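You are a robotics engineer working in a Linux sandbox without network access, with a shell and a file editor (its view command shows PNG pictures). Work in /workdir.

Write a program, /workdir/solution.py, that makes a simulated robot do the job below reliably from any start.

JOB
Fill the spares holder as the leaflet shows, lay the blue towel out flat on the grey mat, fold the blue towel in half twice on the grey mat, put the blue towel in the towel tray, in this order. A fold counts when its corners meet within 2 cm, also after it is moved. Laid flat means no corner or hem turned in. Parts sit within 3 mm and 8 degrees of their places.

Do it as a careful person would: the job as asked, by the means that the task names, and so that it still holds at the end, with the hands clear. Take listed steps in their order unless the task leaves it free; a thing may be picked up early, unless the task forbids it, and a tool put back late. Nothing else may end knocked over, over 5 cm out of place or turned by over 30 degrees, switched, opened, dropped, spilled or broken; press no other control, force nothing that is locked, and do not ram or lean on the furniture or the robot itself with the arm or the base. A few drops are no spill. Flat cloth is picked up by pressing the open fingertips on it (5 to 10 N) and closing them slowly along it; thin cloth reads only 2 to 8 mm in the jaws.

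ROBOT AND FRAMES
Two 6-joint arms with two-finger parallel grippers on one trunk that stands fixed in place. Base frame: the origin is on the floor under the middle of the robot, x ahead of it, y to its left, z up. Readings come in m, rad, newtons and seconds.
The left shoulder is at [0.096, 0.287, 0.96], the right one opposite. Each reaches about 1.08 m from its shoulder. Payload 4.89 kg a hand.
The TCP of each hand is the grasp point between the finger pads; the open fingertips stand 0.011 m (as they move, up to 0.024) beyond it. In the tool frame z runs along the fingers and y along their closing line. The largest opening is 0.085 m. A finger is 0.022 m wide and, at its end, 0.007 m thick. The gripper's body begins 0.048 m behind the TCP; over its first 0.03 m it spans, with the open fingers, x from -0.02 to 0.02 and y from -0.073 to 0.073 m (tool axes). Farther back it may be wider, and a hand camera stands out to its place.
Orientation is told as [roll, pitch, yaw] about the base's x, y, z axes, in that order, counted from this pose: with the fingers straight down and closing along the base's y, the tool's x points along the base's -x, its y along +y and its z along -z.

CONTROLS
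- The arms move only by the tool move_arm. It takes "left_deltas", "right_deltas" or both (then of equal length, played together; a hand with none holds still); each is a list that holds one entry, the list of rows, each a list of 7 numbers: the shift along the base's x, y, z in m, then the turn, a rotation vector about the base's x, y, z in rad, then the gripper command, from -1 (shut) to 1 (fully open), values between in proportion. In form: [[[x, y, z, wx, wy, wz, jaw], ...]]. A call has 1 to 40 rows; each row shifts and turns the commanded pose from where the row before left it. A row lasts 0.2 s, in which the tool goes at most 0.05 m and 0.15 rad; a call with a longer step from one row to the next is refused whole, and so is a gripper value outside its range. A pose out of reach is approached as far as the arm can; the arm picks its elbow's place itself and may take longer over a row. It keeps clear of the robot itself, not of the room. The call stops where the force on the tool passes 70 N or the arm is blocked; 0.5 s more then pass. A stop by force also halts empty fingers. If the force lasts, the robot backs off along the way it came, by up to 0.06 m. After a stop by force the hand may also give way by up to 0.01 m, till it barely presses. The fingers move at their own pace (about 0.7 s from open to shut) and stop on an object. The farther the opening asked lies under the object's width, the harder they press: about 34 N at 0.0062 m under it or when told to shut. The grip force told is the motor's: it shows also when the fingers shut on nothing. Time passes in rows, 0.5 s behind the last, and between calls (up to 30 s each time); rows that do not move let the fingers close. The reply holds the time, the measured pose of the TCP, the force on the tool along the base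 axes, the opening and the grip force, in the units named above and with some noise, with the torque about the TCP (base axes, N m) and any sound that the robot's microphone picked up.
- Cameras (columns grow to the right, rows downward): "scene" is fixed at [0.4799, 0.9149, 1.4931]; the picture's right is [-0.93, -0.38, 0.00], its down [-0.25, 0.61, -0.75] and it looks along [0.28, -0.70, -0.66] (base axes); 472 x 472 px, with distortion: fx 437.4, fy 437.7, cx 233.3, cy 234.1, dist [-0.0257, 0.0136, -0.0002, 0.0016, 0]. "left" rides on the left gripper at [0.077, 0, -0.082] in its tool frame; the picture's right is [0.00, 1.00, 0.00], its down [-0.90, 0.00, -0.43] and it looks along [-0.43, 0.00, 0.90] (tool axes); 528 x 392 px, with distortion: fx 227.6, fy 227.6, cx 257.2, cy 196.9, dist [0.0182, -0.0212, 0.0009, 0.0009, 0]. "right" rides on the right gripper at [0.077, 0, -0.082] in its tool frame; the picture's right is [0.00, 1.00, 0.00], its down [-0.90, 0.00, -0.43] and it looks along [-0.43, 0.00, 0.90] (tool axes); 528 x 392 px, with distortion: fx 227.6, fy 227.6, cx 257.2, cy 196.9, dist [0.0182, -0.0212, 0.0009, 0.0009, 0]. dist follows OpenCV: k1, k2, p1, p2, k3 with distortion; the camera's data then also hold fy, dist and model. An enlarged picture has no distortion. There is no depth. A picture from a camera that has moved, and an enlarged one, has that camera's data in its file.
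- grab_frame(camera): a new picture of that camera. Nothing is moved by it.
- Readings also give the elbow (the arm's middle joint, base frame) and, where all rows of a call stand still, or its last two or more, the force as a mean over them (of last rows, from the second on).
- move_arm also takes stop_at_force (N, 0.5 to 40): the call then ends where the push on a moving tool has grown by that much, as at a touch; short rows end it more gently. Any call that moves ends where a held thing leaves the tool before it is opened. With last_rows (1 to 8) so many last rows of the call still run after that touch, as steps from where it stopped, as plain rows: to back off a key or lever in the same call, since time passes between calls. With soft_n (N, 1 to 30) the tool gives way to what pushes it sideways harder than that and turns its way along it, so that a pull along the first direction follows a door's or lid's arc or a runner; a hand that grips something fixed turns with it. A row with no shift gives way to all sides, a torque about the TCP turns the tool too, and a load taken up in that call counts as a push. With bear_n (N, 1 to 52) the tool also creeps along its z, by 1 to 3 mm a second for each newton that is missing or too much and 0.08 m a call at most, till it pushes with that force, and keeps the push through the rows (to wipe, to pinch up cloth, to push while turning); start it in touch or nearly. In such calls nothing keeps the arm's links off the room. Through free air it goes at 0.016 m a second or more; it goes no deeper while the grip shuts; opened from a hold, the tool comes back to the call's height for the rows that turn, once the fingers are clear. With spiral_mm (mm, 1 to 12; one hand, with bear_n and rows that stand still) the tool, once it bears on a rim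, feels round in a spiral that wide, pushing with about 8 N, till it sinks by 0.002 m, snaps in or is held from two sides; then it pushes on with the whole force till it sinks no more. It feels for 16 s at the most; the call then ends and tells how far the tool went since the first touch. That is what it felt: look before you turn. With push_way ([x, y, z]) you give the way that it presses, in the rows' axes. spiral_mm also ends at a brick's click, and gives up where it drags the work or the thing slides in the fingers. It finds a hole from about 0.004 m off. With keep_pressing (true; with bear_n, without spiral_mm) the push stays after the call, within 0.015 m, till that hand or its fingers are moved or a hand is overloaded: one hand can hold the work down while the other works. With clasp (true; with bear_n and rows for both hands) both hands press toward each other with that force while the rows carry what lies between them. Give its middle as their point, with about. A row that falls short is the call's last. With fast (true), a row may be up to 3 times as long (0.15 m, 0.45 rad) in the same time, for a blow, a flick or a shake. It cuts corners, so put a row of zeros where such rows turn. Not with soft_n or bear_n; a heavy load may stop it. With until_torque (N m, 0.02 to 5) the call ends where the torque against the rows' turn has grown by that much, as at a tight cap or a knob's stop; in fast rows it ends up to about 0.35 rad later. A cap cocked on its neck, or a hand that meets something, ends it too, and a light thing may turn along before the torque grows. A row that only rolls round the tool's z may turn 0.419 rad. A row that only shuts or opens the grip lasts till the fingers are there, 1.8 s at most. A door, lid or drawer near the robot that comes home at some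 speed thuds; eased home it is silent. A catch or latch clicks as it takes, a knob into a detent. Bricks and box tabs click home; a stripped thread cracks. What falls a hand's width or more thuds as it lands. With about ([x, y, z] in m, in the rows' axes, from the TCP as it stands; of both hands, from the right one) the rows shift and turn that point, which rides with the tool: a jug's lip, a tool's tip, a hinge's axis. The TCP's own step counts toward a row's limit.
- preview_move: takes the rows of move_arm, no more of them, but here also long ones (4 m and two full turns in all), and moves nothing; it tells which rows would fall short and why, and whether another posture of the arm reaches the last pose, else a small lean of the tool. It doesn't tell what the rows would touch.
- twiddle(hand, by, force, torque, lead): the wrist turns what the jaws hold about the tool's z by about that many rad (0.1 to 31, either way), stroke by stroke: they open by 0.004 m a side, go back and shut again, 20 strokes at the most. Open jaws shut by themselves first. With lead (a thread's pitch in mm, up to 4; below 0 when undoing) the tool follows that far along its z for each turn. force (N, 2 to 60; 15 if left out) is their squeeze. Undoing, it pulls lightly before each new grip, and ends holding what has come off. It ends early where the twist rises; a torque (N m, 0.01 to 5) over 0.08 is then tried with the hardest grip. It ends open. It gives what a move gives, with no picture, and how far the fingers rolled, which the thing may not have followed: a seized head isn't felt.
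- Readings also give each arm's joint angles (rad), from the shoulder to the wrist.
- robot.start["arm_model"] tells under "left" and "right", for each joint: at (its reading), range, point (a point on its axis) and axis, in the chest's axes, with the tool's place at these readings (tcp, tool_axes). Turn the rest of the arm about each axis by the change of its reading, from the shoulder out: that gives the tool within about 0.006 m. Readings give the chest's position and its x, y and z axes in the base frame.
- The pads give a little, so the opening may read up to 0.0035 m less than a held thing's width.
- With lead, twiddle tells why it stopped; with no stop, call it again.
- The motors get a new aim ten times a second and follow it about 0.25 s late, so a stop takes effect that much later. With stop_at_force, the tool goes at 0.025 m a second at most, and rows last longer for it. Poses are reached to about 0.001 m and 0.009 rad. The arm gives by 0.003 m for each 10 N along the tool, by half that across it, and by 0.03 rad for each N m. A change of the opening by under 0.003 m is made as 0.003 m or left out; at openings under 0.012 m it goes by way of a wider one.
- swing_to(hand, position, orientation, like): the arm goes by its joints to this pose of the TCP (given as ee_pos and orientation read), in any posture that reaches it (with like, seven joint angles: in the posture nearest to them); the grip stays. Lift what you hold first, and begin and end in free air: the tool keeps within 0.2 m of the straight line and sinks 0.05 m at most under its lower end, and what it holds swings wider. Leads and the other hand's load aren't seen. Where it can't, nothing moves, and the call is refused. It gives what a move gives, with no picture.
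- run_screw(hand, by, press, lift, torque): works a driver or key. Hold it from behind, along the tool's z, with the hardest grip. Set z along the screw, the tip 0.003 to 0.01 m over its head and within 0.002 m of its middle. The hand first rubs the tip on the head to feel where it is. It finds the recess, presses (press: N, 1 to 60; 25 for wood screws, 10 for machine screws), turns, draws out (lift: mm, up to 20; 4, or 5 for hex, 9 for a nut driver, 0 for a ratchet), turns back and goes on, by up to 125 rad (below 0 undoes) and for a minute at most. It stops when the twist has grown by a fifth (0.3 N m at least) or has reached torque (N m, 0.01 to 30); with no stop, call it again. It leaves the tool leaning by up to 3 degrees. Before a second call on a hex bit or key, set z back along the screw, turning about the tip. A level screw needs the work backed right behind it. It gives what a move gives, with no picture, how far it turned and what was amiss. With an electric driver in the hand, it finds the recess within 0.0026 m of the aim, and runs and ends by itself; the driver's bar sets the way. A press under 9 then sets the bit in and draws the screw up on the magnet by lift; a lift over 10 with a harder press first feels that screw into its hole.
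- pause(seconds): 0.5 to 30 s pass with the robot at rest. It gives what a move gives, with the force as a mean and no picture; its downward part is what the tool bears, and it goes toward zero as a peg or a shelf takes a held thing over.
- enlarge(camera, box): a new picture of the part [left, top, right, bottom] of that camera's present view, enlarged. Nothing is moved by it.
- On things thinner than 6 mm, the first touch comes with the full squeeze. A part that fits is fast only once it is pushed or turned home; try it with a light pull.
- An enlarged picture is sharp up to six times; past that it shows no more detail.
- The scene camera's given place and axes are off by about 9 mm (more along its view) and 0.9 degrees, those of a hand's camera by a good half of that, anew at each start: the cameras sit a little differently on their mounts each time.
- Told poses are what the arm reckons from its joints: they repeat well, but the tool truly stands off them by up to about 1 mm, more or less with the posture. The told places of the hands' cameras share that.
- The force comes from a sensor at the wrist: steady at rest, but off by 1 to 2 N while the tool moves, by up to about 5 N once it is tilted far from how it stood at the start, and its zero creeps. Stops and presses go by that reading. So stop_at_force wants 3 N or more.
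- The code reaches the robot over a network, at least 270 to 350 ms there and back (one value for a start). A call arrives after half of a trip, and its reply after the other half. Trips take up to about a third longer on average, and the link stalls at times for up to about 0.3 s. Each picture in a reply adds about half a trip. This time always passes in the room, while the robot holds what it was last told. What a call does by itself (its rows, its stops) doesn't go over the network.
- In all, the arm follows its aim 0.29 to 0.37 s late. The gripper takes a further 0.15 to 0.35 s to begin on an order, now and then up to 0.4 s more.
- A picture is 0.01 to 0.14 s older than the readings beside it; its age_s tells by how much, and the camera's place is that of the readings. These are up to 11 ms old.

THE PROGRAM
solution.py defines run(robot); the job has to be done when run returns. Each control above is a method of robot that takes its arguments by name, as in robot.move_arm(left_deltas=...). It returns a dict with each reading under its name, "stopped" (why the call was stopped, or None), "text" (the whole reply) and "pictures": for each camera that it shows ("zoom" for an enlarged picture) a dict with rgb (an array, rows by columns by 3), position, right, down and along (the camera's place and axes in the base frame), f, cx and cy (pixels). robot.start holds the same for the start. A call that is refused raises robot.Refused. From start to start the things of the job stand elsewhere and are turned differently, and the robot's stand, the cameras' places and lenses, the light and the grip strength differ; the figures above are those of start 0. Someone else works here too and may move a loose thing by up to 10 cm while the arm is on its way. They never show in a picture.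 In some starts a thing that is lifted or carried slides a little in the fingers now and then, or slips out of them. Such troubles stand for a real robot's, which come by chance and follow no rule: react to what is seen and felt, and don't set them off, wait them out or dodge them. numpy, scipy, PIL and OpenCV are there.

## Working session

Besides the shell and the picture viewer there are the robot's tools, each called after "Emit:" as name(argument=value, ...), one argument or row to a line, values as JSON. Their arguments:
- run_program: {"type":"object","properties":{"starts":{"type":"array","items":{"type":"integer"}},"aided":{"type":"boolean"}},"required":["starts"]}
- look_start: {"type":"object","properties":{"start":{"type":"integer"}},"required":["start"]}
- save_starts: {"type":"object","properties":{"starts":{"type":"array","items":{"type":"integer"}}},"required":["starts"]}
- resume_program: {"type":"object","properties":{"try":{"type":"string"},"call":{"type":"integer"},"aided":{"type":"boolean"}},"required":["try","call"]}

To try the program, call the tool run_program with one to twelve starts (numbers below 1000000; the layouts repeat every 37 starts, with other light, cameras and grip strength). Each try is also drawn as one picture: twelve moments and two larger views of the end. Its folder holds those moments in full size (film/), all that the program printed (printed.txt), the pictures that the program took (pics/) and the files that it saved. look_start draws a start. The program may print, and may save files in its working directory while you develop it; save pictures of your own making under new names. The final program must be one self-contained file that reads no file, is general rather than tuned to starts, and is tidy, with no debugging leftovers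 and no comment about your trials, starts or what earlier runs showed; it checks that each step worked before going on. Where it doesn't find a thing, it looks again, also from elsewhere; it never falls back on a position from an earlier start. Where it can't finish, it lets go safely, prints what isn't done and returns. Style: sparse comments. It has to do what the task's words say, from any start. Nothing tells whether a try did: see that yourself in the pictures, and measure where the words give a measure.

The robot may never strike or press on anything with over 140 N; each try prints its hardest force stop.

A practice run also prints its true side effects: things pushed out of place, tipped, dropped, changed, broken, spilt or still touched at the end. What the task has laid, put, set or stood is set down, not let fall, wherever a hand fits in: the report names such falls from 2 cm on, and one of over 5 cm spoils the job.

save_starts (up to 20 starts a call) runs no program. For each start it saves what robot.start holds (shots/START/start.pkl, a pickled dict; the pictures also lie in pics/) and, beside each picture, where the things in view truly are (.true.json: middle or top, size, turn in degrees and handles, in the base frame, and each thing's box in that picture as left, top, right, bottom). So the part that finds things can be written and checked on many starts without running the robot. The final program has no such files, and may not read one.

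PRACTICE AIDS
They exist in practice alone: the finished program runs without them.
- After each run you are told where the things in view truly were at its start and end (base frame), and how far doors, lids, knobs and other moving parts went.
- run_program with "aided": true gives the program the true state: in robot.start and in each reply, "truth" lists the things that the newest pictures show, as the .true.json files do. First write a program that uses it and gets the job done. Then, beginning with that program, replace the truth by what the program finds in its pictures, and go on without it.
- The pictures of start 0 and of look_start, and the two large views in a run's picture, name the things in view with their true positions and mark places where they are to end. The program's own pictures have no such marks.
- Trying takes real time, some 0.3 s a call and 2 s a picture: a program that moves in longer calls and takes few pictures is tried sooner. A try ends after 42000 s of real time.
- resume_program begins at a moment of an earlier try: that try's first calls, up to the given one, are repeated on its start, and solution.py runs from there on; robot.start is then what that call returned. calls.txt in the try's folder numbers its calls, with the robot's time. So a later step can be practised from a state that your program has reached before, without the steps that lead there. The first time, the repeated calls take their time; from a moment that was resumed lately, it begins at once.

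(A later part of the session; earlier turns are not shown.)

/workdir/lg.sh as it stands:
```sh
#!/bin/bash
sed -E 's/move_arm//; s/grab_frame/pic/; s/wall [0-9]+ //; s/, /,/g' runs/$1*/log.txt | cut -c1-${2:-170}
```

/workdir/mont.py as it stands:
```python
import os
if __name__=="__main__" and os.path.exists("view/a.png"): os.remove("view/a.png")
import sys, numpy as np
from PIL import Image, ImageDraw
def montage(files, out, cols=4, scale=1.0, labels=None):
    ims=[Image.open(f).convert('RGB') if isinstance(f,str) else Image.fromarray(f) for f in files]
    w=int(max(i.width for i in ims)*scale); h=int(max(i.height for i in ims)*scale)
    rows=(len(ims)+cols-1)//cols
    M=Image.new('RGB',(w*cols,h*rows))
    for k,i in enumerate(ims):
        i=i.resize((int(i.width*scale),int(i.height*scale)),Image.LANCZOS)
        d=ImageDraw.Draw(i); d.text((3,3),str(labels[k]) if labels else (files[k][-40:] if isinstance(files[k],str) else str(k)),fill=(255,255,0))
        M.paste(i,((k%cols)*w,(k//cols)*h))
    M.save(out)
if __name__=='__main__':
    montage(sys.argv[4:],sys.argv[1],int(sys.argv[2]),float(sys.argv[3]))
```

Emit:
run_program(
  starts=[1,9,10,11,12,13,14,15],
  aided=true,
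)

```text
start 1: the program crashed; ended at 152 s after 74 calls; force stops 0; side effects: shop towel is still touched; picture: runs/017_start1/film.png
truly, at the start (base frame, m): wide torch cup middle [0.852, 0.4, 0.764], turned 67.0 degrees; wide torch cup middle [0.722, 0.393, 0.764], turned 57.0 degrees; gas lens middle [0.736, 0.456, 0.762], turned 146.0 degrees; gas lens middle [0.787, 0.414, 0.762], turned -144.0 degrees; gas lens middle [0.733, 0.592, 0.762], turned -129.0 degrees; small torch cup middle [0.798, 0.487, 0.763], turned -155.0 degrees; small torch cup middle [0.705, 0.335, 0.763], turned -107.0 degrees; small torch cup middle [0.808, 0.338, 0.763], turned -169.0 degrees; torch back cap middle [0.764, 0.343, 0.761], turned 23.0 degrees; torch back cap middle [0.684, 0.545, 0.761], turned 102.0 degrees; blue towel middle [0.762, -0.237, 0.755], its own corners [[0.732, -0.249, 0.741], [0.699, -0.292, 0.762], [0.716, -0.276, 0.753], [0.849, -0.139, 0.741]], 28% lying open; grey mat top [0.871, 0.1, 0.744], turned -90.0 degrees; towel tray top [1.021, -0.245, 0.744], turned -90.0 degrees
truly, at the end (base frame, m): wide torch cup middle [0.852, 0.4, 0.764], turned 67.0 degrees; wide torch cup middle [0.722, 0.393, 0.764], turned 57.0 degrees; gas lens middle [0.736, 0.456, 0.762], turned 146.0 degrees; gas lens middle [0.787, 0.414, 0.762], turned -144.0 degrees; gas lens middle [0.733, 0.592, 0.762], turned -129.0 degrees; small torch cup middle [0.798, 0.487, 0.763], turned -155.0 degrees; small torch cup middle [0.705, 0.335, 0.763], turned -107.0 degrees; small torch cup middle [0.808, 0.338, 0.763], turned -169.0 degrees; torch back cap middle [0.764, 0.343, 0.761], turned 23.0 degrees; torch back cap middle [0.684, 0.545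, 0.761], turned 102.0 degrees; blue towel middle [0.744, 0.122, 0.951], its own corners [[0.752, -0.034, 1.096], [0.751, 0.231, 1.095], [0.745, 0.271, 0.811], [0.759, 0.012, 0.793]], 9% lying open; grey mat top [0.871, 0.1, 0.744], turned -90.0 degrees; towel tray top [1.021, -0.245, 0.744], turned -90.0 degrees
Traceback (most recent call last):
  File "solution.py", line 700, in run
    try: w.lay_flat(4); print('flat')
         ~~~~~~~~~~^^^
  File "solution.py", line 601, in lay_flat
    self.lay_again(shape)
    ~~~~~~~~~~~~~~^^^^^^^
  File "solution.py", line 576, in lay_again
    drop = TOWEL[span < 0.268] - 0.015
           ~~~~~^^^^^^^^^^^^^^
TypeError: tuple indices must be integers or slices, not numpy.bool

start 9: the program crashed; ended at 327 s after 140 calls; force stops 0; side effects: shop towel is still touched; picture: runs/017_start9/film.png
truly, at the start (base frame, m): wide torch cup middle [0.809, 0.452, 0.764], turned 16.0 degrees; wide torch cup middle [0.639, 0.214, 0.764], turned 86.0 degrees; gas lens middle [0.701, 0.32, 0.762], turned -171.0 degrees; gas lens middle [0.759, 0.366, 0.762], turned 137.0 degrees; gas lens middle [0.697, 0.508, 0.762], turned 137.0 degrees; small torch cup middle [0.652, 0.315, 0.763], turned -34.0 degrees; small torch cup middle [0.719, 0.279, 0.763], turned -32.0 degrees; small torch cup middle [0.697, 0.184, 0.763], turned 146.0 degrees; torch back cap middle [0.783, 0.27, 0.761], turned 87.0 degrees; torch back cap middle [0.762, 0.195, 0.761], turned 42.0 degrees; blue towel middle [0.739, -0.404, 0.757], its own corners [[0.717, -0.408, 0.741], [0.687, -0.466, 0.755], [0.683, -0.451, 0.759], [0.837, -0.312, 0.741]], 26% lying open; grey mat top [0.821, -0.05, 0.744], turned -90.0 degrees;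 towel tray top [0.971, -0.395, 0.744], turned -90.0 degrees
truly, at the end (base frame, m): wide torch cup middle [0.809, 0.452, 0.764], turned 16.0 degrees; wide torch cup middle [0.639, 0.214, 0.764], turned 86.0 degrees; gas lens middle [0.701, 0.32, 0.762], turned -171.0 degrees; gas lens middle [0.759, 0.366, 0.762], turned 137.0 degrees; gas lens middle [0.697, 0.508, 0.762], turned 137.0 degrees; small torch cup middle [0.652, 0.315, 0.763], turned -34.0 degrees; small torch cup middle [0.719, 0.279, 0.763], turned -32.0 degrees; small torch cup middle [0.697, 0.184, 0.764], turned 146.0 degrees; torch back cap middle [0.783, 0.27, 0.761], turned 87.0 degrees; torch back cap middle [0.762, 0.195, 0.761], turned 42.0 degrees; blue towel middle [0.699, -0.045, 0.982], its own corners [[0.676, -0.202, 0.849], [0.703, -0.177, 1.097], [0.716, 0.061, 1.091], [0.707, 0.094, 0.86]], 12% lying open; grey mat top [0.821, -0.05, 0.744], turned -90.0 degrees; towel tray top [0.971, -0.395, 0.744], turned -90.0 degrees
towel: the towel slipped from the right hand
Traceback (most recent call last):
  File "solution.py", line 700, in run
    try: w.lay_flat(4); print('flat')
         ~~~~~~~~~~^^^
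  File "solution.py", line 601, in lay_flat
    self.lay_again(shape)
    ~~~~~~~~~~~~~~^^^^^^^
  File "solution.py", line 576, in lay_again
    drop = TOWEL[span < 0.268] - 0.015
           ~~~~~^^^^^^^^^^^^^^
TypeError: tuple indices must be integers or slices, not numpy.bool

start 10: the program crashed; ended at 154 s after 75 calls; force stops 0; side effects: shop towel is still touched; picture: runs/017_start10/film.png
truly, at the start (base frame, m): wide torch cup middle [0.689, 0.389, 0.764], turned 172.0 degrees; wide torch cup middle [0.741, 0.451, 0.764], turned 10.0 degrees; gas lens middle [0.707, 0.284, 0.762], turned 6.0 degrees; gas lens middle [0.858, 0.496, 0.762], turned -151.0 degrees; gas lens middle [0.779, 0.27, 0.762], turned 70.0 degrees; small torch cup middle [0.723, 0.338, 0.763], turned 122.0 degrees; small torch cup middle [0.731, 0.377, 0.763], turned 90.0 degrees; small torch cup middle [0.651, 0.24, 0.763], turned -68.0 degrees; torch back cap middle [0.652, 0.329, 0.761], turned -102.0 degrees; torch back cap middle [0.687, 0.466, 0.761], turned -123.0 degrees; blue towel middle [0.738, -0.354, 0.757], its own corners [[0.721, -0.36, 0.741], [0.684, -0.41, 0.756], [0.687, -0.392, 0.76], [0.81, -0.264, 0.741]], 25% lying open; grey mat top [0.821, 0.0, 0.744], turned -90.0 degrees; towel tray top [0.973, -0.331, 0.744], turned -90.0 degrees; towel tray middle [0.973, -0.331, 0.755], turned -90.0 degrees
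truly, at the end (base frame, m): wide torch cup middle [0.689, 0.389, 0.764], turned 172.0 degrees; wide torch cup middle [0.741, 0.451, 0.764], turned 10.0 degrees; gas lens middle [0.707, 0.284, 0.762], turned 6.0 degrees; gas lens middle [0.858, 0.496, 0.762], turned -151.0 degrees; gas lens middle [0.779, 0.27, 0.762], turned 70.0 degrees; small torch cup middle [0.723, 0.338, 0.763], turned 122.0 degrees; small torch cup middle [0.731, 0.377, 0.763], turned 90.0 degrees; small torch cup middle [0.651, 0.24, 0.763], turned -68.0 degrees; torch back cap middle [0.652, 0.329, 0.761], turned -102.0 degrees; torch back cap middle [0.687, 0.466, 0.761], turned -123.0 degrees; blue towel middle [0.689, -0.002, 0.964], its own corners [[0.701, -0.125, 1.111], [0.702, 0.123, 1.094], [0.665, 0.132, 0.808], [0.701, -0.129, 0.821]], 14% lying open; grey mat top [0.821, 0.0, 0.744], turned -90.0 degrees; towel tray top [0.973, -0.331, 0.744], turned -90.0 degrees
Traceback (most recent call last):
  File "solution.py", line 700, in run
    try: w.lay_flat(4); print('flat')
         ~~~~~~~~~~^^^
  File "solution.py", line 601, in lay_flat
    self.lay_again(shape)
    ~~~~~~~~~~~~~~^^^^^^^
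  File "solution.py", line 576, in lay_again
    drop = TOWEL[span < 0.268] - 0.015
           ~~~~~^^^^^^^^^^^^^^
TypeError: tuple indices must be integers or slices, not numpy.bool

start 11: the program crashed; ended at 305 s after 126 calls; force stops 0; side effects: shop towel is still touched; picture: runs/017_start11/film.png
truly, at the start (base frame, m): wide torch cup middle [0.916, 0.502, 0.764], turned 17.0 degrees; wide torch cup middle [0.635, 0.382, 0.764], turned 23.0 degrees; gas lens middle [0.654, 0.265, 0.762], turned 2.0 degrees; gas lens middle [0.754, 0.248, 0.762], turned 51.0 degrees; gas lens middle [0.727, 0.38, 0.762], turned 128.0 degrees; small torch cup middle [0.684, 0.41, 0.763], turned -1.0 degrees; small torch cup middle [0.761, 0.293, 0.763], turned -43.0 degrees; small torch cup middle [0.72, 0.337, 0.763], turned -170.0 degrees; torch back cap middle [0.652, 0.226, 0.761], turned 134.0 degrees; torch back cap middle [0.752, 0.465, 0.761], turned -42.0 degrees; blue towel middle [0.727, -0.34, 0.757], its own corners [[0.705, -0.339, 0.741], [0.665, -0.396, 0.755], [0.669, -0.358, 0.768], [0.821, -0.258, 0.741]], 26% lying open; grey mat top [0.821, 0.0, 0.744], turned -90.0 degrees; towel tray top [0.971, -0.345, 0.744], turned -90.0 degrees
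truly, at the end (base frame, m): wide torch cup middle [0.916, 0.502, 0.764], turned 17.0 degrees; wide torch cup middle [0.635, 0.382, 0.764], turned 23.0 degrees; gas lens middle [0.654, 0.265, 0.762], turned 2.0 degrees; gas lens middle [0.754, 0.248, 0.762], turned 51.0 degrees; gas lens middle [0.727, 0.38, 0.762], turned 128.0 degrees; small torch cup middle [0.684, 0.41, 0.763], turned -1.0 degrees; small torch cup middle [0.761, 0.293, 0.763], turned -43.0 degrees; small torch cup middle [0.72, 0.337, 0.763], turned -170.0 degrees; torch back cap middle [0.652, 0.226, 0.761], turned 134.0 degrees; torch back cap middle [0.752, 0.465, 0.761], turned -42.0 degrees; blue towel middle [0.699, 0.034, 0.955], its own corners [[0.702, -0.122, 1.094], [0.7, 0.098, 1.086], [0.663, 0.182, 0.823], [0.712, -0.059, 0.81]], 10% lying open; grey mat top [0.821, 0.0, 0.744], turned -90.0 degrees; towel tray top [0.971, -0.345, 0.744], turned -90.0 degrees
towel: the towel slipped from the right hand
Traceback (most recent call last):
  File "solution.py", line 700, in run
    try: w.lay_flat(4); print('flat')
         ~~~~~~~~~~^^^
  File "solution.py", line 601, in lay_flat
    self.lay_again(shape)
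    ~~~~~~~~~~~~~~^^^^^^^
  File "solution.py", line 576, in lay_again
    drop = TOWEL[span < 0.268] - 0.015
           ~~~~~^^^^^^^^^^^^^^
TypeError: tuple indices must be integers or slices, not numpy.bool

start 12: the program ran to its end; ended at 223 s after 108 calls; force stops 0; side effects: shop towel on the floor; picture: runs/017_start12/film.png
truly, at the start (base frame, m): wide torch cup middle [0.714, 0.247, 0.764], turned -164.0 degrees; wide torch cup middle [0.702, 0.401, 0.764], turned -145.0 degrees; gas lens middle [0.719, 0.324, 0.762], turned -139.0 degrees; gas lens middle [0.833, 0.334, 0.762], turned -134.0 degrees; gas lens middle [0.721, 0.149, 0.762], turned 71.0 degrees; small torch cup middle [0.901, 0.365, 0.763], turned -31.0 degrees; small torch cup middle [0.81, 0.186, 0.763], turned 43.0 degrees; small torch cup middle [0.765, 0.3, 0.763], turned -9.0 degrees; torch back cap middle [0.853, 0.413, 0.761], turned 40.0 degrees; torch back cap middle [0.812, 0.227, 0.761], turned 82.0 degrees; blue towel middle [0.797, -0.514, 0.756], its own corners [[0.767, -0.522, 0.741], [0.74, -0.575, 0.767], [0.753, -0.545, 0.762], [0.863, -0.417, 0.741]], 28% lying open; grey mat top [0.871, -0.1, 0.744], turned -90.0 degrees; towel tray top [1.021, -0.445, 0.744], turned -90.0 degrees
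truly, at the end (base frame, m): wide torch cup middle [0.714, 0.247, 0.764], turned -164.0 degrees; wide torch cup middle [0.702, 0.401, 0.764], turned -145.0 degrees; gas lens middle [0.719, 0.324, 0.762], turned -139.0 degrees; gas lens middle [0.833, 0.334, 0.762], turned -134.0 degrees; gas lens middle [0.721, 0.149, 0.762], turned 71.0 degrees; small torch cup middle [0.901, 0.365, 0.763], turned -31.0 degrees; small torch cup middle [0.81, 0.186, 0.763], turned 43.0 degrees; small torch cup middle [0.765, 0.3, 0.763], turned -9.0 degrees; torch back cap middle [0.853, 0.413, 0.761], turned 40.0 degrees; torch back cap middle [0.812, 0.227, 0.761], turned 82.0 degrees; blue towel middle [0.587, -0.408, 0.012], its own corners [[0.475, -0.445, 0.001], [0.718, -0.416, 0.002], [0.62, -0.528, 0.002], [0.462, -0.38, 0.001]], 33% lying open; grey mat top [0.871, -0.1, 0.744], turned -90.0 degrees; towel tray top [1.021, -0.445, 0.744], turned -90.0 degrees
towel: the towel slipped from the right hand
towel: the towel's tip would not be picked up
towel: the towel's tip would not be picked up
towel: the towel's tip would not be picked up
the towel is not laid flat

start 13: the program ran to its end; ended at 366 s after 158 calls; force stops 0; side effects: none; picture: runs/017_start13/film.png
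truly, at the start (base frame, m): wide torch cup middle [0.681, 0.172, 0.764], turned -5.0 degrees; wide torch cup middle [0.804, 0.175, 0.764], turned 165.0 degrees; gas lens middle [1.019, 0.408, 0.762], turned -10.0 degrees; gas lens middle [0.8, 0.269, 0.762], turned -66.0 degrees; gas lens middle [0.738, 0.233, 0.762], turned -155.0 degrees; small torch cup middle [0.716, 0.283, 0.763], turned -84.0 degrees; small torch cup middle [0.788, 0.226, 0.763], turned -172.0 degrees; small torch cup middle [0.691, 0.231, 0.763], turned 41.0 degrees; torch back cap middle [0.846, 0.182, 0.761], turned 9.0 degrees; torch back cap middle [0.759, 0.368, 0.761], turned 25.0 degrees; blue towel middle [0.753, -0.431, 0.755], its own corners [[0.729, -0.438, 0.741], [0.697, -0.497, 0.755], [0.7, -0.474, 0.755], [0.839, -0.344, 0.741]], 27% lying open; grey mat top [0.871, -0.05, 0.744], turned -90.0 degrees; towel tray top [1.021, -0.395, 0.744], turned -90.0 degrees
truly, at the end (base frame, m): wide torch cup middle [0.681, 0.172, 0.764], turned -5.0 degrees; wide torch cup middle [0.804, 0.175, 0.764], turned 165.0 degrees; gas lens middle [1.019, 0.408, 0.762], turned -10.0 degrees; gas lens middle [0.8, 0.269, 0.762], turned -66.0 degrees; gas lens middle [0.738, 0.233, 0.762], turned -155.0 degrees; small torch cup middle [0.716, 0.283, 0.763], turned -84.0 degrees; small torch cup middle [0.788, 0.226, 0.763], turned -172.0 degrees; small torch cup middle [0.691, 0.231, 0.763], turned 41.0 degrees; torch back cap middle [0.846, 0.182, 0.761], turned 9.0 degrees; torch back cap middle [0.759, 0.368, 0.761], turned 25.0 degrees; blue towel middle [0.839, -0.049, 0.76], its own corners [[0.885, -0.058, 0.758], [0.912, -0.094, 0.746], [0.692, -0.062, 0.757], [0.834, -0.001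, 0.746]], 25% lying open; grey mat top [0.871, -0.05, 0.744], turned -90.0 degrees; towel tray top [1.021, -0.395, 0.744], turned -90.0 degrees
towel: the towel slipped from the right hand
towel: the towel slipped from the left hand
towel: the towel slipped from the left hand
the towel is not laid flat

start 14: the program crashed; ended at 278 s after 124 calls; force stops 0; side effects: shop towel is still touched; picture: runs/017_start14/film.png
truly, at the start (base frame, m): wide torch cup middle [0.689, 0.318, 0.764], turned -164.0 degrees; wide torch cup middle [0.764, 0.204, 0.764], turned 88.0 degrees; gas lens middle [0.812, 0.445, 0.762], turned 85.0 degrees; gas lens middle [0.687, 0.417, 0.762], turned 85.0 degrees; gas lens middle [0.639, 0.178, 0.762], turned 112.0 degrees; small torch cup middle [0.705, 0.246, 0.763], turned -45.0 degrees; small torch cup middle [0.69, 0.176, 0.763], turned -102.0 degrees; small torch cup middle [0.701, 0.367, 0.763], turned -17.0 degrees; torch back cap middle [0.631, 0.338, 0.761], turned -112.0 degrees; torch back cap middle [0.784, 0.38, 0.761], turned -36.0 degrees; blue towel middle [0.717, -0.387, 0.757], its own corners [[0.698, -0.396, 0.741], [0.691, -0.466, 0.765], [0.684, -0.381, 0.772], [0.794, -0.292, 0.741]], 27% lying open; grey mat top [0.821, -0.05, 0.744], turned -90.0 degrees; towel tray top [0.971, -0.395, 0.744], turned -90.0 degrees
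truly, at the end (base frame, m): wide torch cup middle [0.689, 0.318, 0.764], turned -164.0 degrees; wide torch cup middle [0.764, 0.204, 0.764], turned 88.0 degrees; gas lens middle [0.812, 0.445, 0.762], turned 85.0 degrees; gas lens middle [0.687, 0.417, 0.762], turned 85.0 degrees; gas lens middle [0.639, 0.178, 0.762], turned 112.0 degrees; small torch cup middle [0.705, 0.246, 0.763], turned -45.0 degrees; small torch cup middle [0.69, 0.176, 0.764], turned -102.0 degrees; small torch cup middle [0.701, 0.367, 0.763], turned -17.0 degrees; torch back cap middle [0.631, 0.338, 0.761], turned -112.0 degrees; torch back cap middle [0.784, 0.38, 0.761], turned -36.0 degrees; blue towel middle [0.699, -0.05, 0.977], its own corners [[0.708, 0.052, 1.092], [0.703, 0.085, 0.844], [0.689, -0.21, 0.852], [0.701, -0.177, 1.106]], 11% lying open; grey mat top [0.821, -0.05, 0.744], turned -90.0 degrees; towel tray top [0.971, -0.395, 0.744], turned -90.0 degrees
towel: the towel slipped from the left hand
towel: stopped in row 14 (left hand): the held thing left the tool; the commanded pose is now the measured one
Traceback (most recent call last):
  File "solution.py", line 700, in run
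    try: w.lay_flat(4); print('flat')
         ~~~~~~~~~~^^^
  File "solution.py", line 601, in lay_flat
    self.lay_again(shape)
    ~~~~~~~~~~~~~~^^^^^^^
  File "solution.py", line 576, in lay_again
    drop = TOWEL[span < 0.268] - 0.015
           ~~~~~^^^^^^^^^^^^^^
TypeError: tuple indices must be integers or slices, not numpy.bool

start 15: the program crashed; ended at 157 s after 74 calls; force stops 0; side effects: shop towel is still touched; picture: runs/017_start15/film.png
truly, at the start (base frame, m): wide torch cup middle [0.655, 0.475, 0.764], turned 8.0 degrees; wide torch cup middle [0.709, 0.324, 0.764], turned 55.0 degrees; gas lens middle [0.797, 0.291, 0.762], turned 13.0 degrees; gas lens middle [0.698, 0.388, 0.762], turned -3.0 degrees; gas lens middle [0.641, 0.328, 0.762], turned -56.0 degrees; small torch cup middle [0.767, 0.446, 0.763], turned -177.0 degrees; small torch cup middle [0.791, 0.368, 0.763], turned 146.0 degrees; small torch cup middle [0.66, 0.287, 0.763], turned 174.0 degrees; torch back cap middle [0.922, 0.565, 0.761], turned 83.0 degrees; torch back cap middle [0.763, 0.525, 0.761], turned -90.0 degrees; blue towel middle [0.709, -0.289, 0.758], its own corners [[0.686, -0.294, 0.741], [0.665, -0.356, 0.759], [0.686, -0.27, 0.778], [0.816, -0.231, 0.741]], 26% lying open; grey mat top [0.821, 0.05, 0.744], turned -90.0 degrees; towel tray top [0.971, -0.295, 0.744], turned -90.0 degrees
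truly, at the end (base frame, m): wide torch cup middle [0.655, 0.475, 0.764], turned 8.0 degrees; wide torch cup middle [0.709, 0.324, 0.764], turned 55.0 degrees; gas lens middle [0.797, 0.291, 0.762], turned 13.0 degrees; gas lens middle [0.698, 0.388, 0.762], turned -3.0 degrees; gas lens middle [0.641, 0.328, 0.762], turned -56.0 degrees; small torch cup middle [0.767, 0.446, 0.763], turned -177.0 degrees; small torch cup middle [0.791, 0.368, 0.763], turned 146.0 degrees; small torch cup middle [0.66, 0.287, 0.763], turned 174.0 degrees; torch back cap middle [0.922, 0.565, 0.761], turned 83.0 degrees; torch back cap middle [0.763, 0.525, 0.761], turned -90.0 degrees; blue towel middle [0.693, 0.06, 0.978], its own corners [[0.7, -0.082, 1.109], [0.697, 0.147, 1.093], [0.683, 0.214, 0.843], [0.696, -0.047, 0.823]], 15% lying open; grey mat top [0.821, 0.05, 0.744], turned -90.0 degrees; towel tray top [0.971, -0.295, 0.744], turned -90.0 degrees
Traceback (most recent call last):
  File "solution.py", line 700, in run
    try: w.lay_flat(4); print('flat')
         ~~~~~~~~~~^^^
  File "solution.py", line 601, in lay_flat
    self.lay_again(shape)
    ~~~~~~~~~~~~~~^^^^^^^
  File "solution.py", line 576, in lay_again
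    drop = TOWEL[span < 0.268] - 0.015
           ~~~~~^^^^^^^^^^^^^^
TypeError: tuple indices must be integers or slices, not numpy.bool
```

```bash
cd /workdir; for s in 9 11 12 13 14; do echo == $s; ./lg.sh 017_start$s 175 | grep -E -B2 'STOP' | head -12; done; for s in 1 9 10 11 12 13 14 15; do echo == $s; grep '^#' runs/017_start$s/log.txt | awk '/survey/{printf "S%s=%s ",$3,$5} /grip/{$1="";$2="";gsub(/[\x27,\[\]]/,""); printf "g%s ",$0} /span|length/{printf "%s=%s ",$2,$4} END{print ""}' | sed 's/left/L/g;s/right/R/g' | cut -c1-700; done
```

```text
== 9
73  t 157.7 | l [0.7014,0.0649,1.118] F [0.4,-0.3,-0.1] w 0.0025 | r [0.7016,-0.1653,1.1186] F [-0.6,1.0,-0.5] w 0.0013 
74  t 159.3 | l [0.7017,0.0711,1.1179] F [-0.1,0.0,-0.2] w 0.0025 | r [0.7019,-0.1711,1.1186] F [-0.6,0.8,0.0] w 0.0013 
75  t 160.8 | l [0.7015,0.0772,1.1182] F [0.4,-0.1,-0.1] w 0.0025 | r [0.7017,-0.1769,1.1182] F [-0.5,0.5,0.3] w 0.0005  STOP stopped in row 3 (right hand): the held thing lef
== 11
68  t 148.3 | l [0.7243,0.1223,0.7841] F [-0.1,-0.4,-0.1] w 0.002 | r [0.6821,-0.0937,0.7853] F [0.4,-0.4,-0.7] w 0.0013 
# grip 68 0.039 [('left',0.002,0.07),('right',0.0013,0.07)]
69  t 152.5 | l [0.7021,0.1017,1.1043] F [-0.3,0.5,0.7] w 0.002 | r [0.7005,-0.0999,1.1062] F [0.7,-0.6,-1.0] w 0.0  STOP stopped in row 16 (right hand): the held thing left t
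== 12
== 13
# grip 68 0.039 [('left',0.0024,0.07),('right',0.0017,0.07)]
69  t 143.1 | l [0.7501,0.0454,1.1167] F [-0.1,-0.1,-0.5] w 0.0024 | r [0.7506,-0.1444,1.1157] F [0.7,0.3,-0.5] w 0.0003 
70  t 144.8 | r [0.6701,-0.268,1.0804] F [0.8,1.1,-0.1] w 0.0  STOP stopped in row 5 (right hand): the held thing left the tool; the commanded pose is now the measured one
--
86  t 188.3 | r [0.7393,-0.1321,0.7677] F [-1.2,0.0,6.3] w 0.0391 {'bear_n': 6}
87  t 190.8 | r [0.7464,-0.148,0.7688] F [-0.8,3.4,4.9] w 0.0003 {'bear_n': 6}
88  t 192.1 | r [0.7468,-0.149,0.7848] F [0.6,0.8,-0.4] w 0.0  STOP stopped in row 2 (right hand): the held thing left the tool; the commanded pose is now the measured one
--
# grip 117 0.045 [('left',0.0017,0.0)]
118  t 271.4 | l [0.7716,0.051,1.1084] F [-0.6,0.3,-0.2] w 0.0007 | r [0.7707,-0.1499,1.1082] F [1.3,0.8,-0.5] w 0.0017 
119  t 273.3 | l [0.6535,0.2093,1.0667] F [-0.3,0.1,-0.1] w 0.0  STOP stopped in row 6 (left hand): the held thing left the tool; the commanded pose is now the measured one
--
== 14
# grip 55 0.045 [('left',0.0013,0.1)]
56  t 111.9 | l [0.721,0.0499,1.1072] F [0.2,0.2,-0.5] w 0.0008 | r [0.7216,-0.1506,1.1069] F [0.0,0.3,0.0] w 0.0024 
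57  t 114.0 | l [0.6306,0.2184,1.0629] F [0.1,-0.8,-0.2] w 0.0008  STOP stopped in row 6 (right hand): the held thing left the tool; the commanded pose is now the measured one
--
66  t 134.5 | r [0.6546,0.1485,0.784] F [0.2,0.4,-0.8] w 0.0016 
# grip 66 0.039 [('right',0.0016,0.07)]
67  t 138.2 | r [0.7342,-0.1107,1.1962] F [0.4,-0.2,-0.2] w 0.0016  STOP stopped in row 14 (left hand): the held thing left the tool; the commanded pose is now the measured on
== 1
S25=0.281 g  30 0.039 (R 0.0025 0.07) S33=0.673 length=0.3836 g  37 0.039 (L 0.002 0.07) span=0.4073 S50=0.501 g  54 0.045 (L 0.0025 0.0) span=0.2354 S63=0.883 g  68 0.039 (L 0.0025 0.07) (R 0.0017 0.07) span=0.2682 
== 9
S25=0.269 g  30 0.039 (R 0.0015 0.07) S33=0.435 length=0.3764 g  37 0.039 (L 0.0015 0.07) span=0.4113 S51=0.476 g  55 0.045 (L 0.0025 0.02) span=0.2383 S64=0.919 g  69 0.039 (L 0.0025 0.07) (R 0.002 0.07) S80=0.409 g  85 0.039 (R 0.002 0.72) S88=0.442 length=0.2764 g  94 0.039 (R 0.002 0.07) S97=0.430 length=0.3916 g  101 0.039 (L 0.0 0.21) g  105 0.045 (L 0.0025 0.24) span=0.3921 S116=0.418 g  120 0.045 (L 0.0025 0.0) span=0.2399 S129=0.685 g  134 0.039 (L 0.0027 0.07) (R 0.002 0.07) span=0.2563 
== 10
S25=0.259 g  30 0.039 (R 0.0023 0.07) S33=0.452 length=0.3654 g  37 0.039 (L 0.0016 0.07) span=0.4134 S52=0.484 g  56 0.045 (L 0.0023 0.0) span=0.2393 S65=0.938 g  70 0.039 (L 0.002 0.07) (R 0.002 0.07) span=0.2454 
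== 11
S25=0.267 g  30 0.039 (R 0.0015 0.07) S33=0.549 length=0.3992 g  37 0.039 (L 0.0013 0.07) span=0.4115 S49=0.506 g  53 0.045 (L 0.0032 0.0) span=0.2466 S63=0.859 g  68 0.039 (L 0.002 0.07) (R 0.0013 0.07) S74=0.417 g  79 0.039 (R 0.0027 0.07) S83=0.520 length=0.3301 g  89 0.039 (R 0.0027 0.07) S92=0.641 length=0.3784 g  96 0.039 (L 0.002 0.07) span=0.343 S104=0.479 g  108 0.045 (L 0.0025 0.04) span=0.2276 S116=0.853 g  121 0.039 (L 0.0025 0.07) (R 0.0015 0.07) span=0.2464 
== 12
S25=0.260 g  30 0.039 (R 0.0024 0.07) S34=0.361 length=0.3227 g  40 0.039 (R 0.0011 0.07) S45=0.021 g  50 0.039 (R 0.0 0.07) g  54 0.045 (R 0.0 0.0) g  58 0.06 (R 0.0 0.0) g  62 0.075 (R 0.0 0.0) S66=0.022 g  71 0.039 (R 0.0 0.07) g  75 0.045 (R 0.0 0.0) g  79 0.06 (R 0.0 0.0) g  83 0.075 (R 0.0 0.0) S87=0.022 g  92 0.039 (R 0.0 0.07) g  96 0.045 (R 0.0 0.0) g  100 0.06 (R 0.0 0.0) g  104 0.075 (R 0.0 0.0) S108=0.022 
== 13
S25=0.225 g  30 0.039 (R 0.0024 0.07) S33=0.427 length=0.3997 g  37 0.039 (L 0.0014 0.07) span=0.4116 S49=0.468 g  53 0.045 (L 0.0024 0.28) span=0.2453 S63=0.836 g  68 0.039 (L 0.0024 0.07) (R 0.0017 0.07) S74=0.380 g  79 0.039 (R 0.002 0.07) S82=0.403 length=0.3518 g  88 0.039 (R 0.0 0.07) g  92 0.045 (R 0.0017 0.0) S95=0.430 length=0.3874 g  99 0.039 (L 0.0 0.21) g  103 0.045 (L 0.0024 0.26) span=0.3743 S113=0.401 g  117 0.045 (L 0.0017 0.0) S123=0.248 g  128 0.039 (R 0.0017 0.07) S132=0.305 length=0.3929 g  136 0.039 (L 0.0017 0.07) span=0.4046 S148=0.390 g  152 0.045 (L 0.0014 0.06) S158=0.187 
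== 14
S25=0.266 g  30 0.039 (R 0.0024 0.07) S33=0.553 length=0.3789 g  37 0.039 (L 0.0013 0.07) span=0.4149 S51=0.510 g  55 0.045 (L 0.0013 0.1) S61=0.099 g  66 0.039 (R 0.0016 0.07) S72=0.267 g  77 0.039 (R 0.0 0.45) g  81 0.045 (R 0.0016 0.1) S85=0.368 length=0.3773 g  89 0.039 (L 0.0019 0.07) span=0.3898 S101=0.472 g  105 0.045 (L 0.0024 0.0) span=0.2355 S114=0.781 g  119 0.039 (L 0.0016 0.07) (R 0.0029 0.07) span=0.2634 
== 15
S25=0.260 g  30 0.039 (R 0.0019 0.07) S33=0.565 length=0.396 g  37 0.039 (L 0.0012 0.07) span=0.4201 S50=0.481 g  54 0.045 (L 0.0028 0.0) span=0.239 S64=0.922 g  69 0.039 (L 0.0019 0.07) (R 0.0019 0.07) span=0.2639 
```

```bash
cd /workdir && ./lg.sh 017_start12 150 | sed -n '/^3[4-9] /,/^45 /p' | cut -c1-150; ./lg.sh 017_start9 130 | sed -n '/^3[7-9] /,/^48 /p'; python3 mont.py view/a.png 8 0.42 $(for s in 1 9 10 11 13 14 15; do ls runs/017_start$s/d_*.png | head -4; done) runs/017_start12/d_0{25,34}.png
```

```text
34 pic towel [[0.833,-0.446,0.751],[0.805,-0.472,0.741],[0.732,-0.227,0.746],[0.765,-0.198,0.745]] open 0.38 top 0.775
# survey 34 share 0.361 truth 0.38 sides [0.329 0.038 0.28  0.115] diag [0.286 0.337] flat False
# length 34 0.3227
35  t 64.0 | r [0.7916,-0.5198,0.8665] F [0.1,0.5,-0.6] w 0.0352 
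36  t 66.9 | l [0.5808,0.2599,1.0399] F [0.1,-0.7,-0.8] w 0.0851 
37  t 69.8 | r [0.7665,-0.2014,0.7718] F [0.0,1.0,0.5] w 0.0392 
38  t 71.7 | r [0.7666,-0.2022,0.768] F [-1.3,0.5,6.6] w 0.0392 {'bear_n': 6}
39  t 73.7 | r [0.7707,-0.2186,0.769] F [-2.0,4.7,6.8] w 0.0011 {'bear_n': 6}
40  t 75.0 | r [0.7706,-0.2203,0.785] F [-0.3,0.5,-0.5] w 0.0011 
# grip 40 0.039 [('right',0.0011,0.07)]
41  t 83.4 | r [0.7914,-0.5207,0.7766] F [-0.5,1.0,0.0] w 0.0009 
42  t 85.7 | l [0.5804,0.2587,1.0387] F [0.3,-0.8,0.4] w 0.0851 
43  t 88.5 | r [0.5795,-0.4604,1.0398] F [-0.2,0.5,-0.2] w 0.0009 
44  t 91.8 | l [0.5805,0.2592,1.0388] F [1.4,-0.9,-0.6] w 0.0851 | r [0.7376,-0.2012,1.0654] F [-0.3,-0.2,0.9] w 0.0851 
45 pic towel [[0.475,-0.445,0.001],[0.718,-0.416,0.002],[0.62,-0.528,0.002],[0.462,-0.38,0.001]] open 0.33 top 0.046
37  t 69.0 | l [0.6372,-0.1179,0.7852] F [1.1,-0.1,0.1] w 0.0015 
# grip 37 0.039 [('left',0.0015,0.07)]
38  t 73.0 | l [0.8413,0.077,1.0084] F [0.5,0.2,0.2] w 0.0015 | r [0.8405,-0.2396,1.0081] F [-0.2,-0.3,0.3] w 0.0015 
39  t 75.5 | l [0.8407,0.0782,1.0085] F [0.6,-0.2,0.0] w 0.0015 | r [0.8409,-0.2387,1.0078] F [-0.4,-0.2,0.0] w 0.0015 
40  t 77.0 | l [0.8413,0.0834,1.008] F [-0.1,0.0,-0.1] w 0.0015 | r [0.8415,-0.2447,1.0078] F [-0.3,0.8,0.3] w 0.0015 
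41  t 78.7 | l [0.8417,0.09,1.0082] F [0.5,0.0,0.6] w 0.0015 | r [0.8408,-0.2511,1.0079] F [-0.2,1.0,-0.1] w 0.0015 
42  t 80.2 | l [0.8415,0.0959,1.0077] F [0.3,0.3,-0.2] w 0.0015 | r [0.8411,-0.2567,1.0079] F [-0.5,0.9,-0.2] w 0.0015 
43  t 81.8 | l [0.8411,0.1022,1.0082] F [-0.2,-0.1,0.1] w 0.0015 | r [0.8404,-0.2626,1.0081] F [-0.8,0.7,-0.4] w 0.0015 
44  t 83.4 | l [0.8413,0.1075,1.0083] F [0.4,-0.2,-0.2] w 0.0015 | r [0.841,-0.2687,1.0079] F [-0.5,1.0,0.0] w 0.0015 
45  t 85.0 | l [0.8418,0.1139,1.0079] F [-0.1,-0.7,0.0] w 0.0015 | r [0.8409,-0.2746,1.0075] F [-0.5,1.2,-0.2] w 0.0015 
46  t 86.6 | l [0.8414,0.1194,1.008] F [0.2,-0.8,-0.6] w 0.0015 | r [0.8411,-0.2802,1.0084] F [-0.4,1.5,-0.2] w 0.0015 
47  t 88.2 | l [0.8412,0.1256,1.0077] F [0.1,-1.6,-0.1] w 0.0015 | r [0.8411,-0.2867,1.008] F [-0.9,2.3,-0.1] w 0.0015 
# span 47 0.4113
48  t 93.6 | l [0.6617,0.125,0.7741] F [1.1,-1.4,-0.1] w 0.0015 | r [0.6607,-0.2863,0.7744] F [0.1,2.3,0.8] w 0.0015 
```

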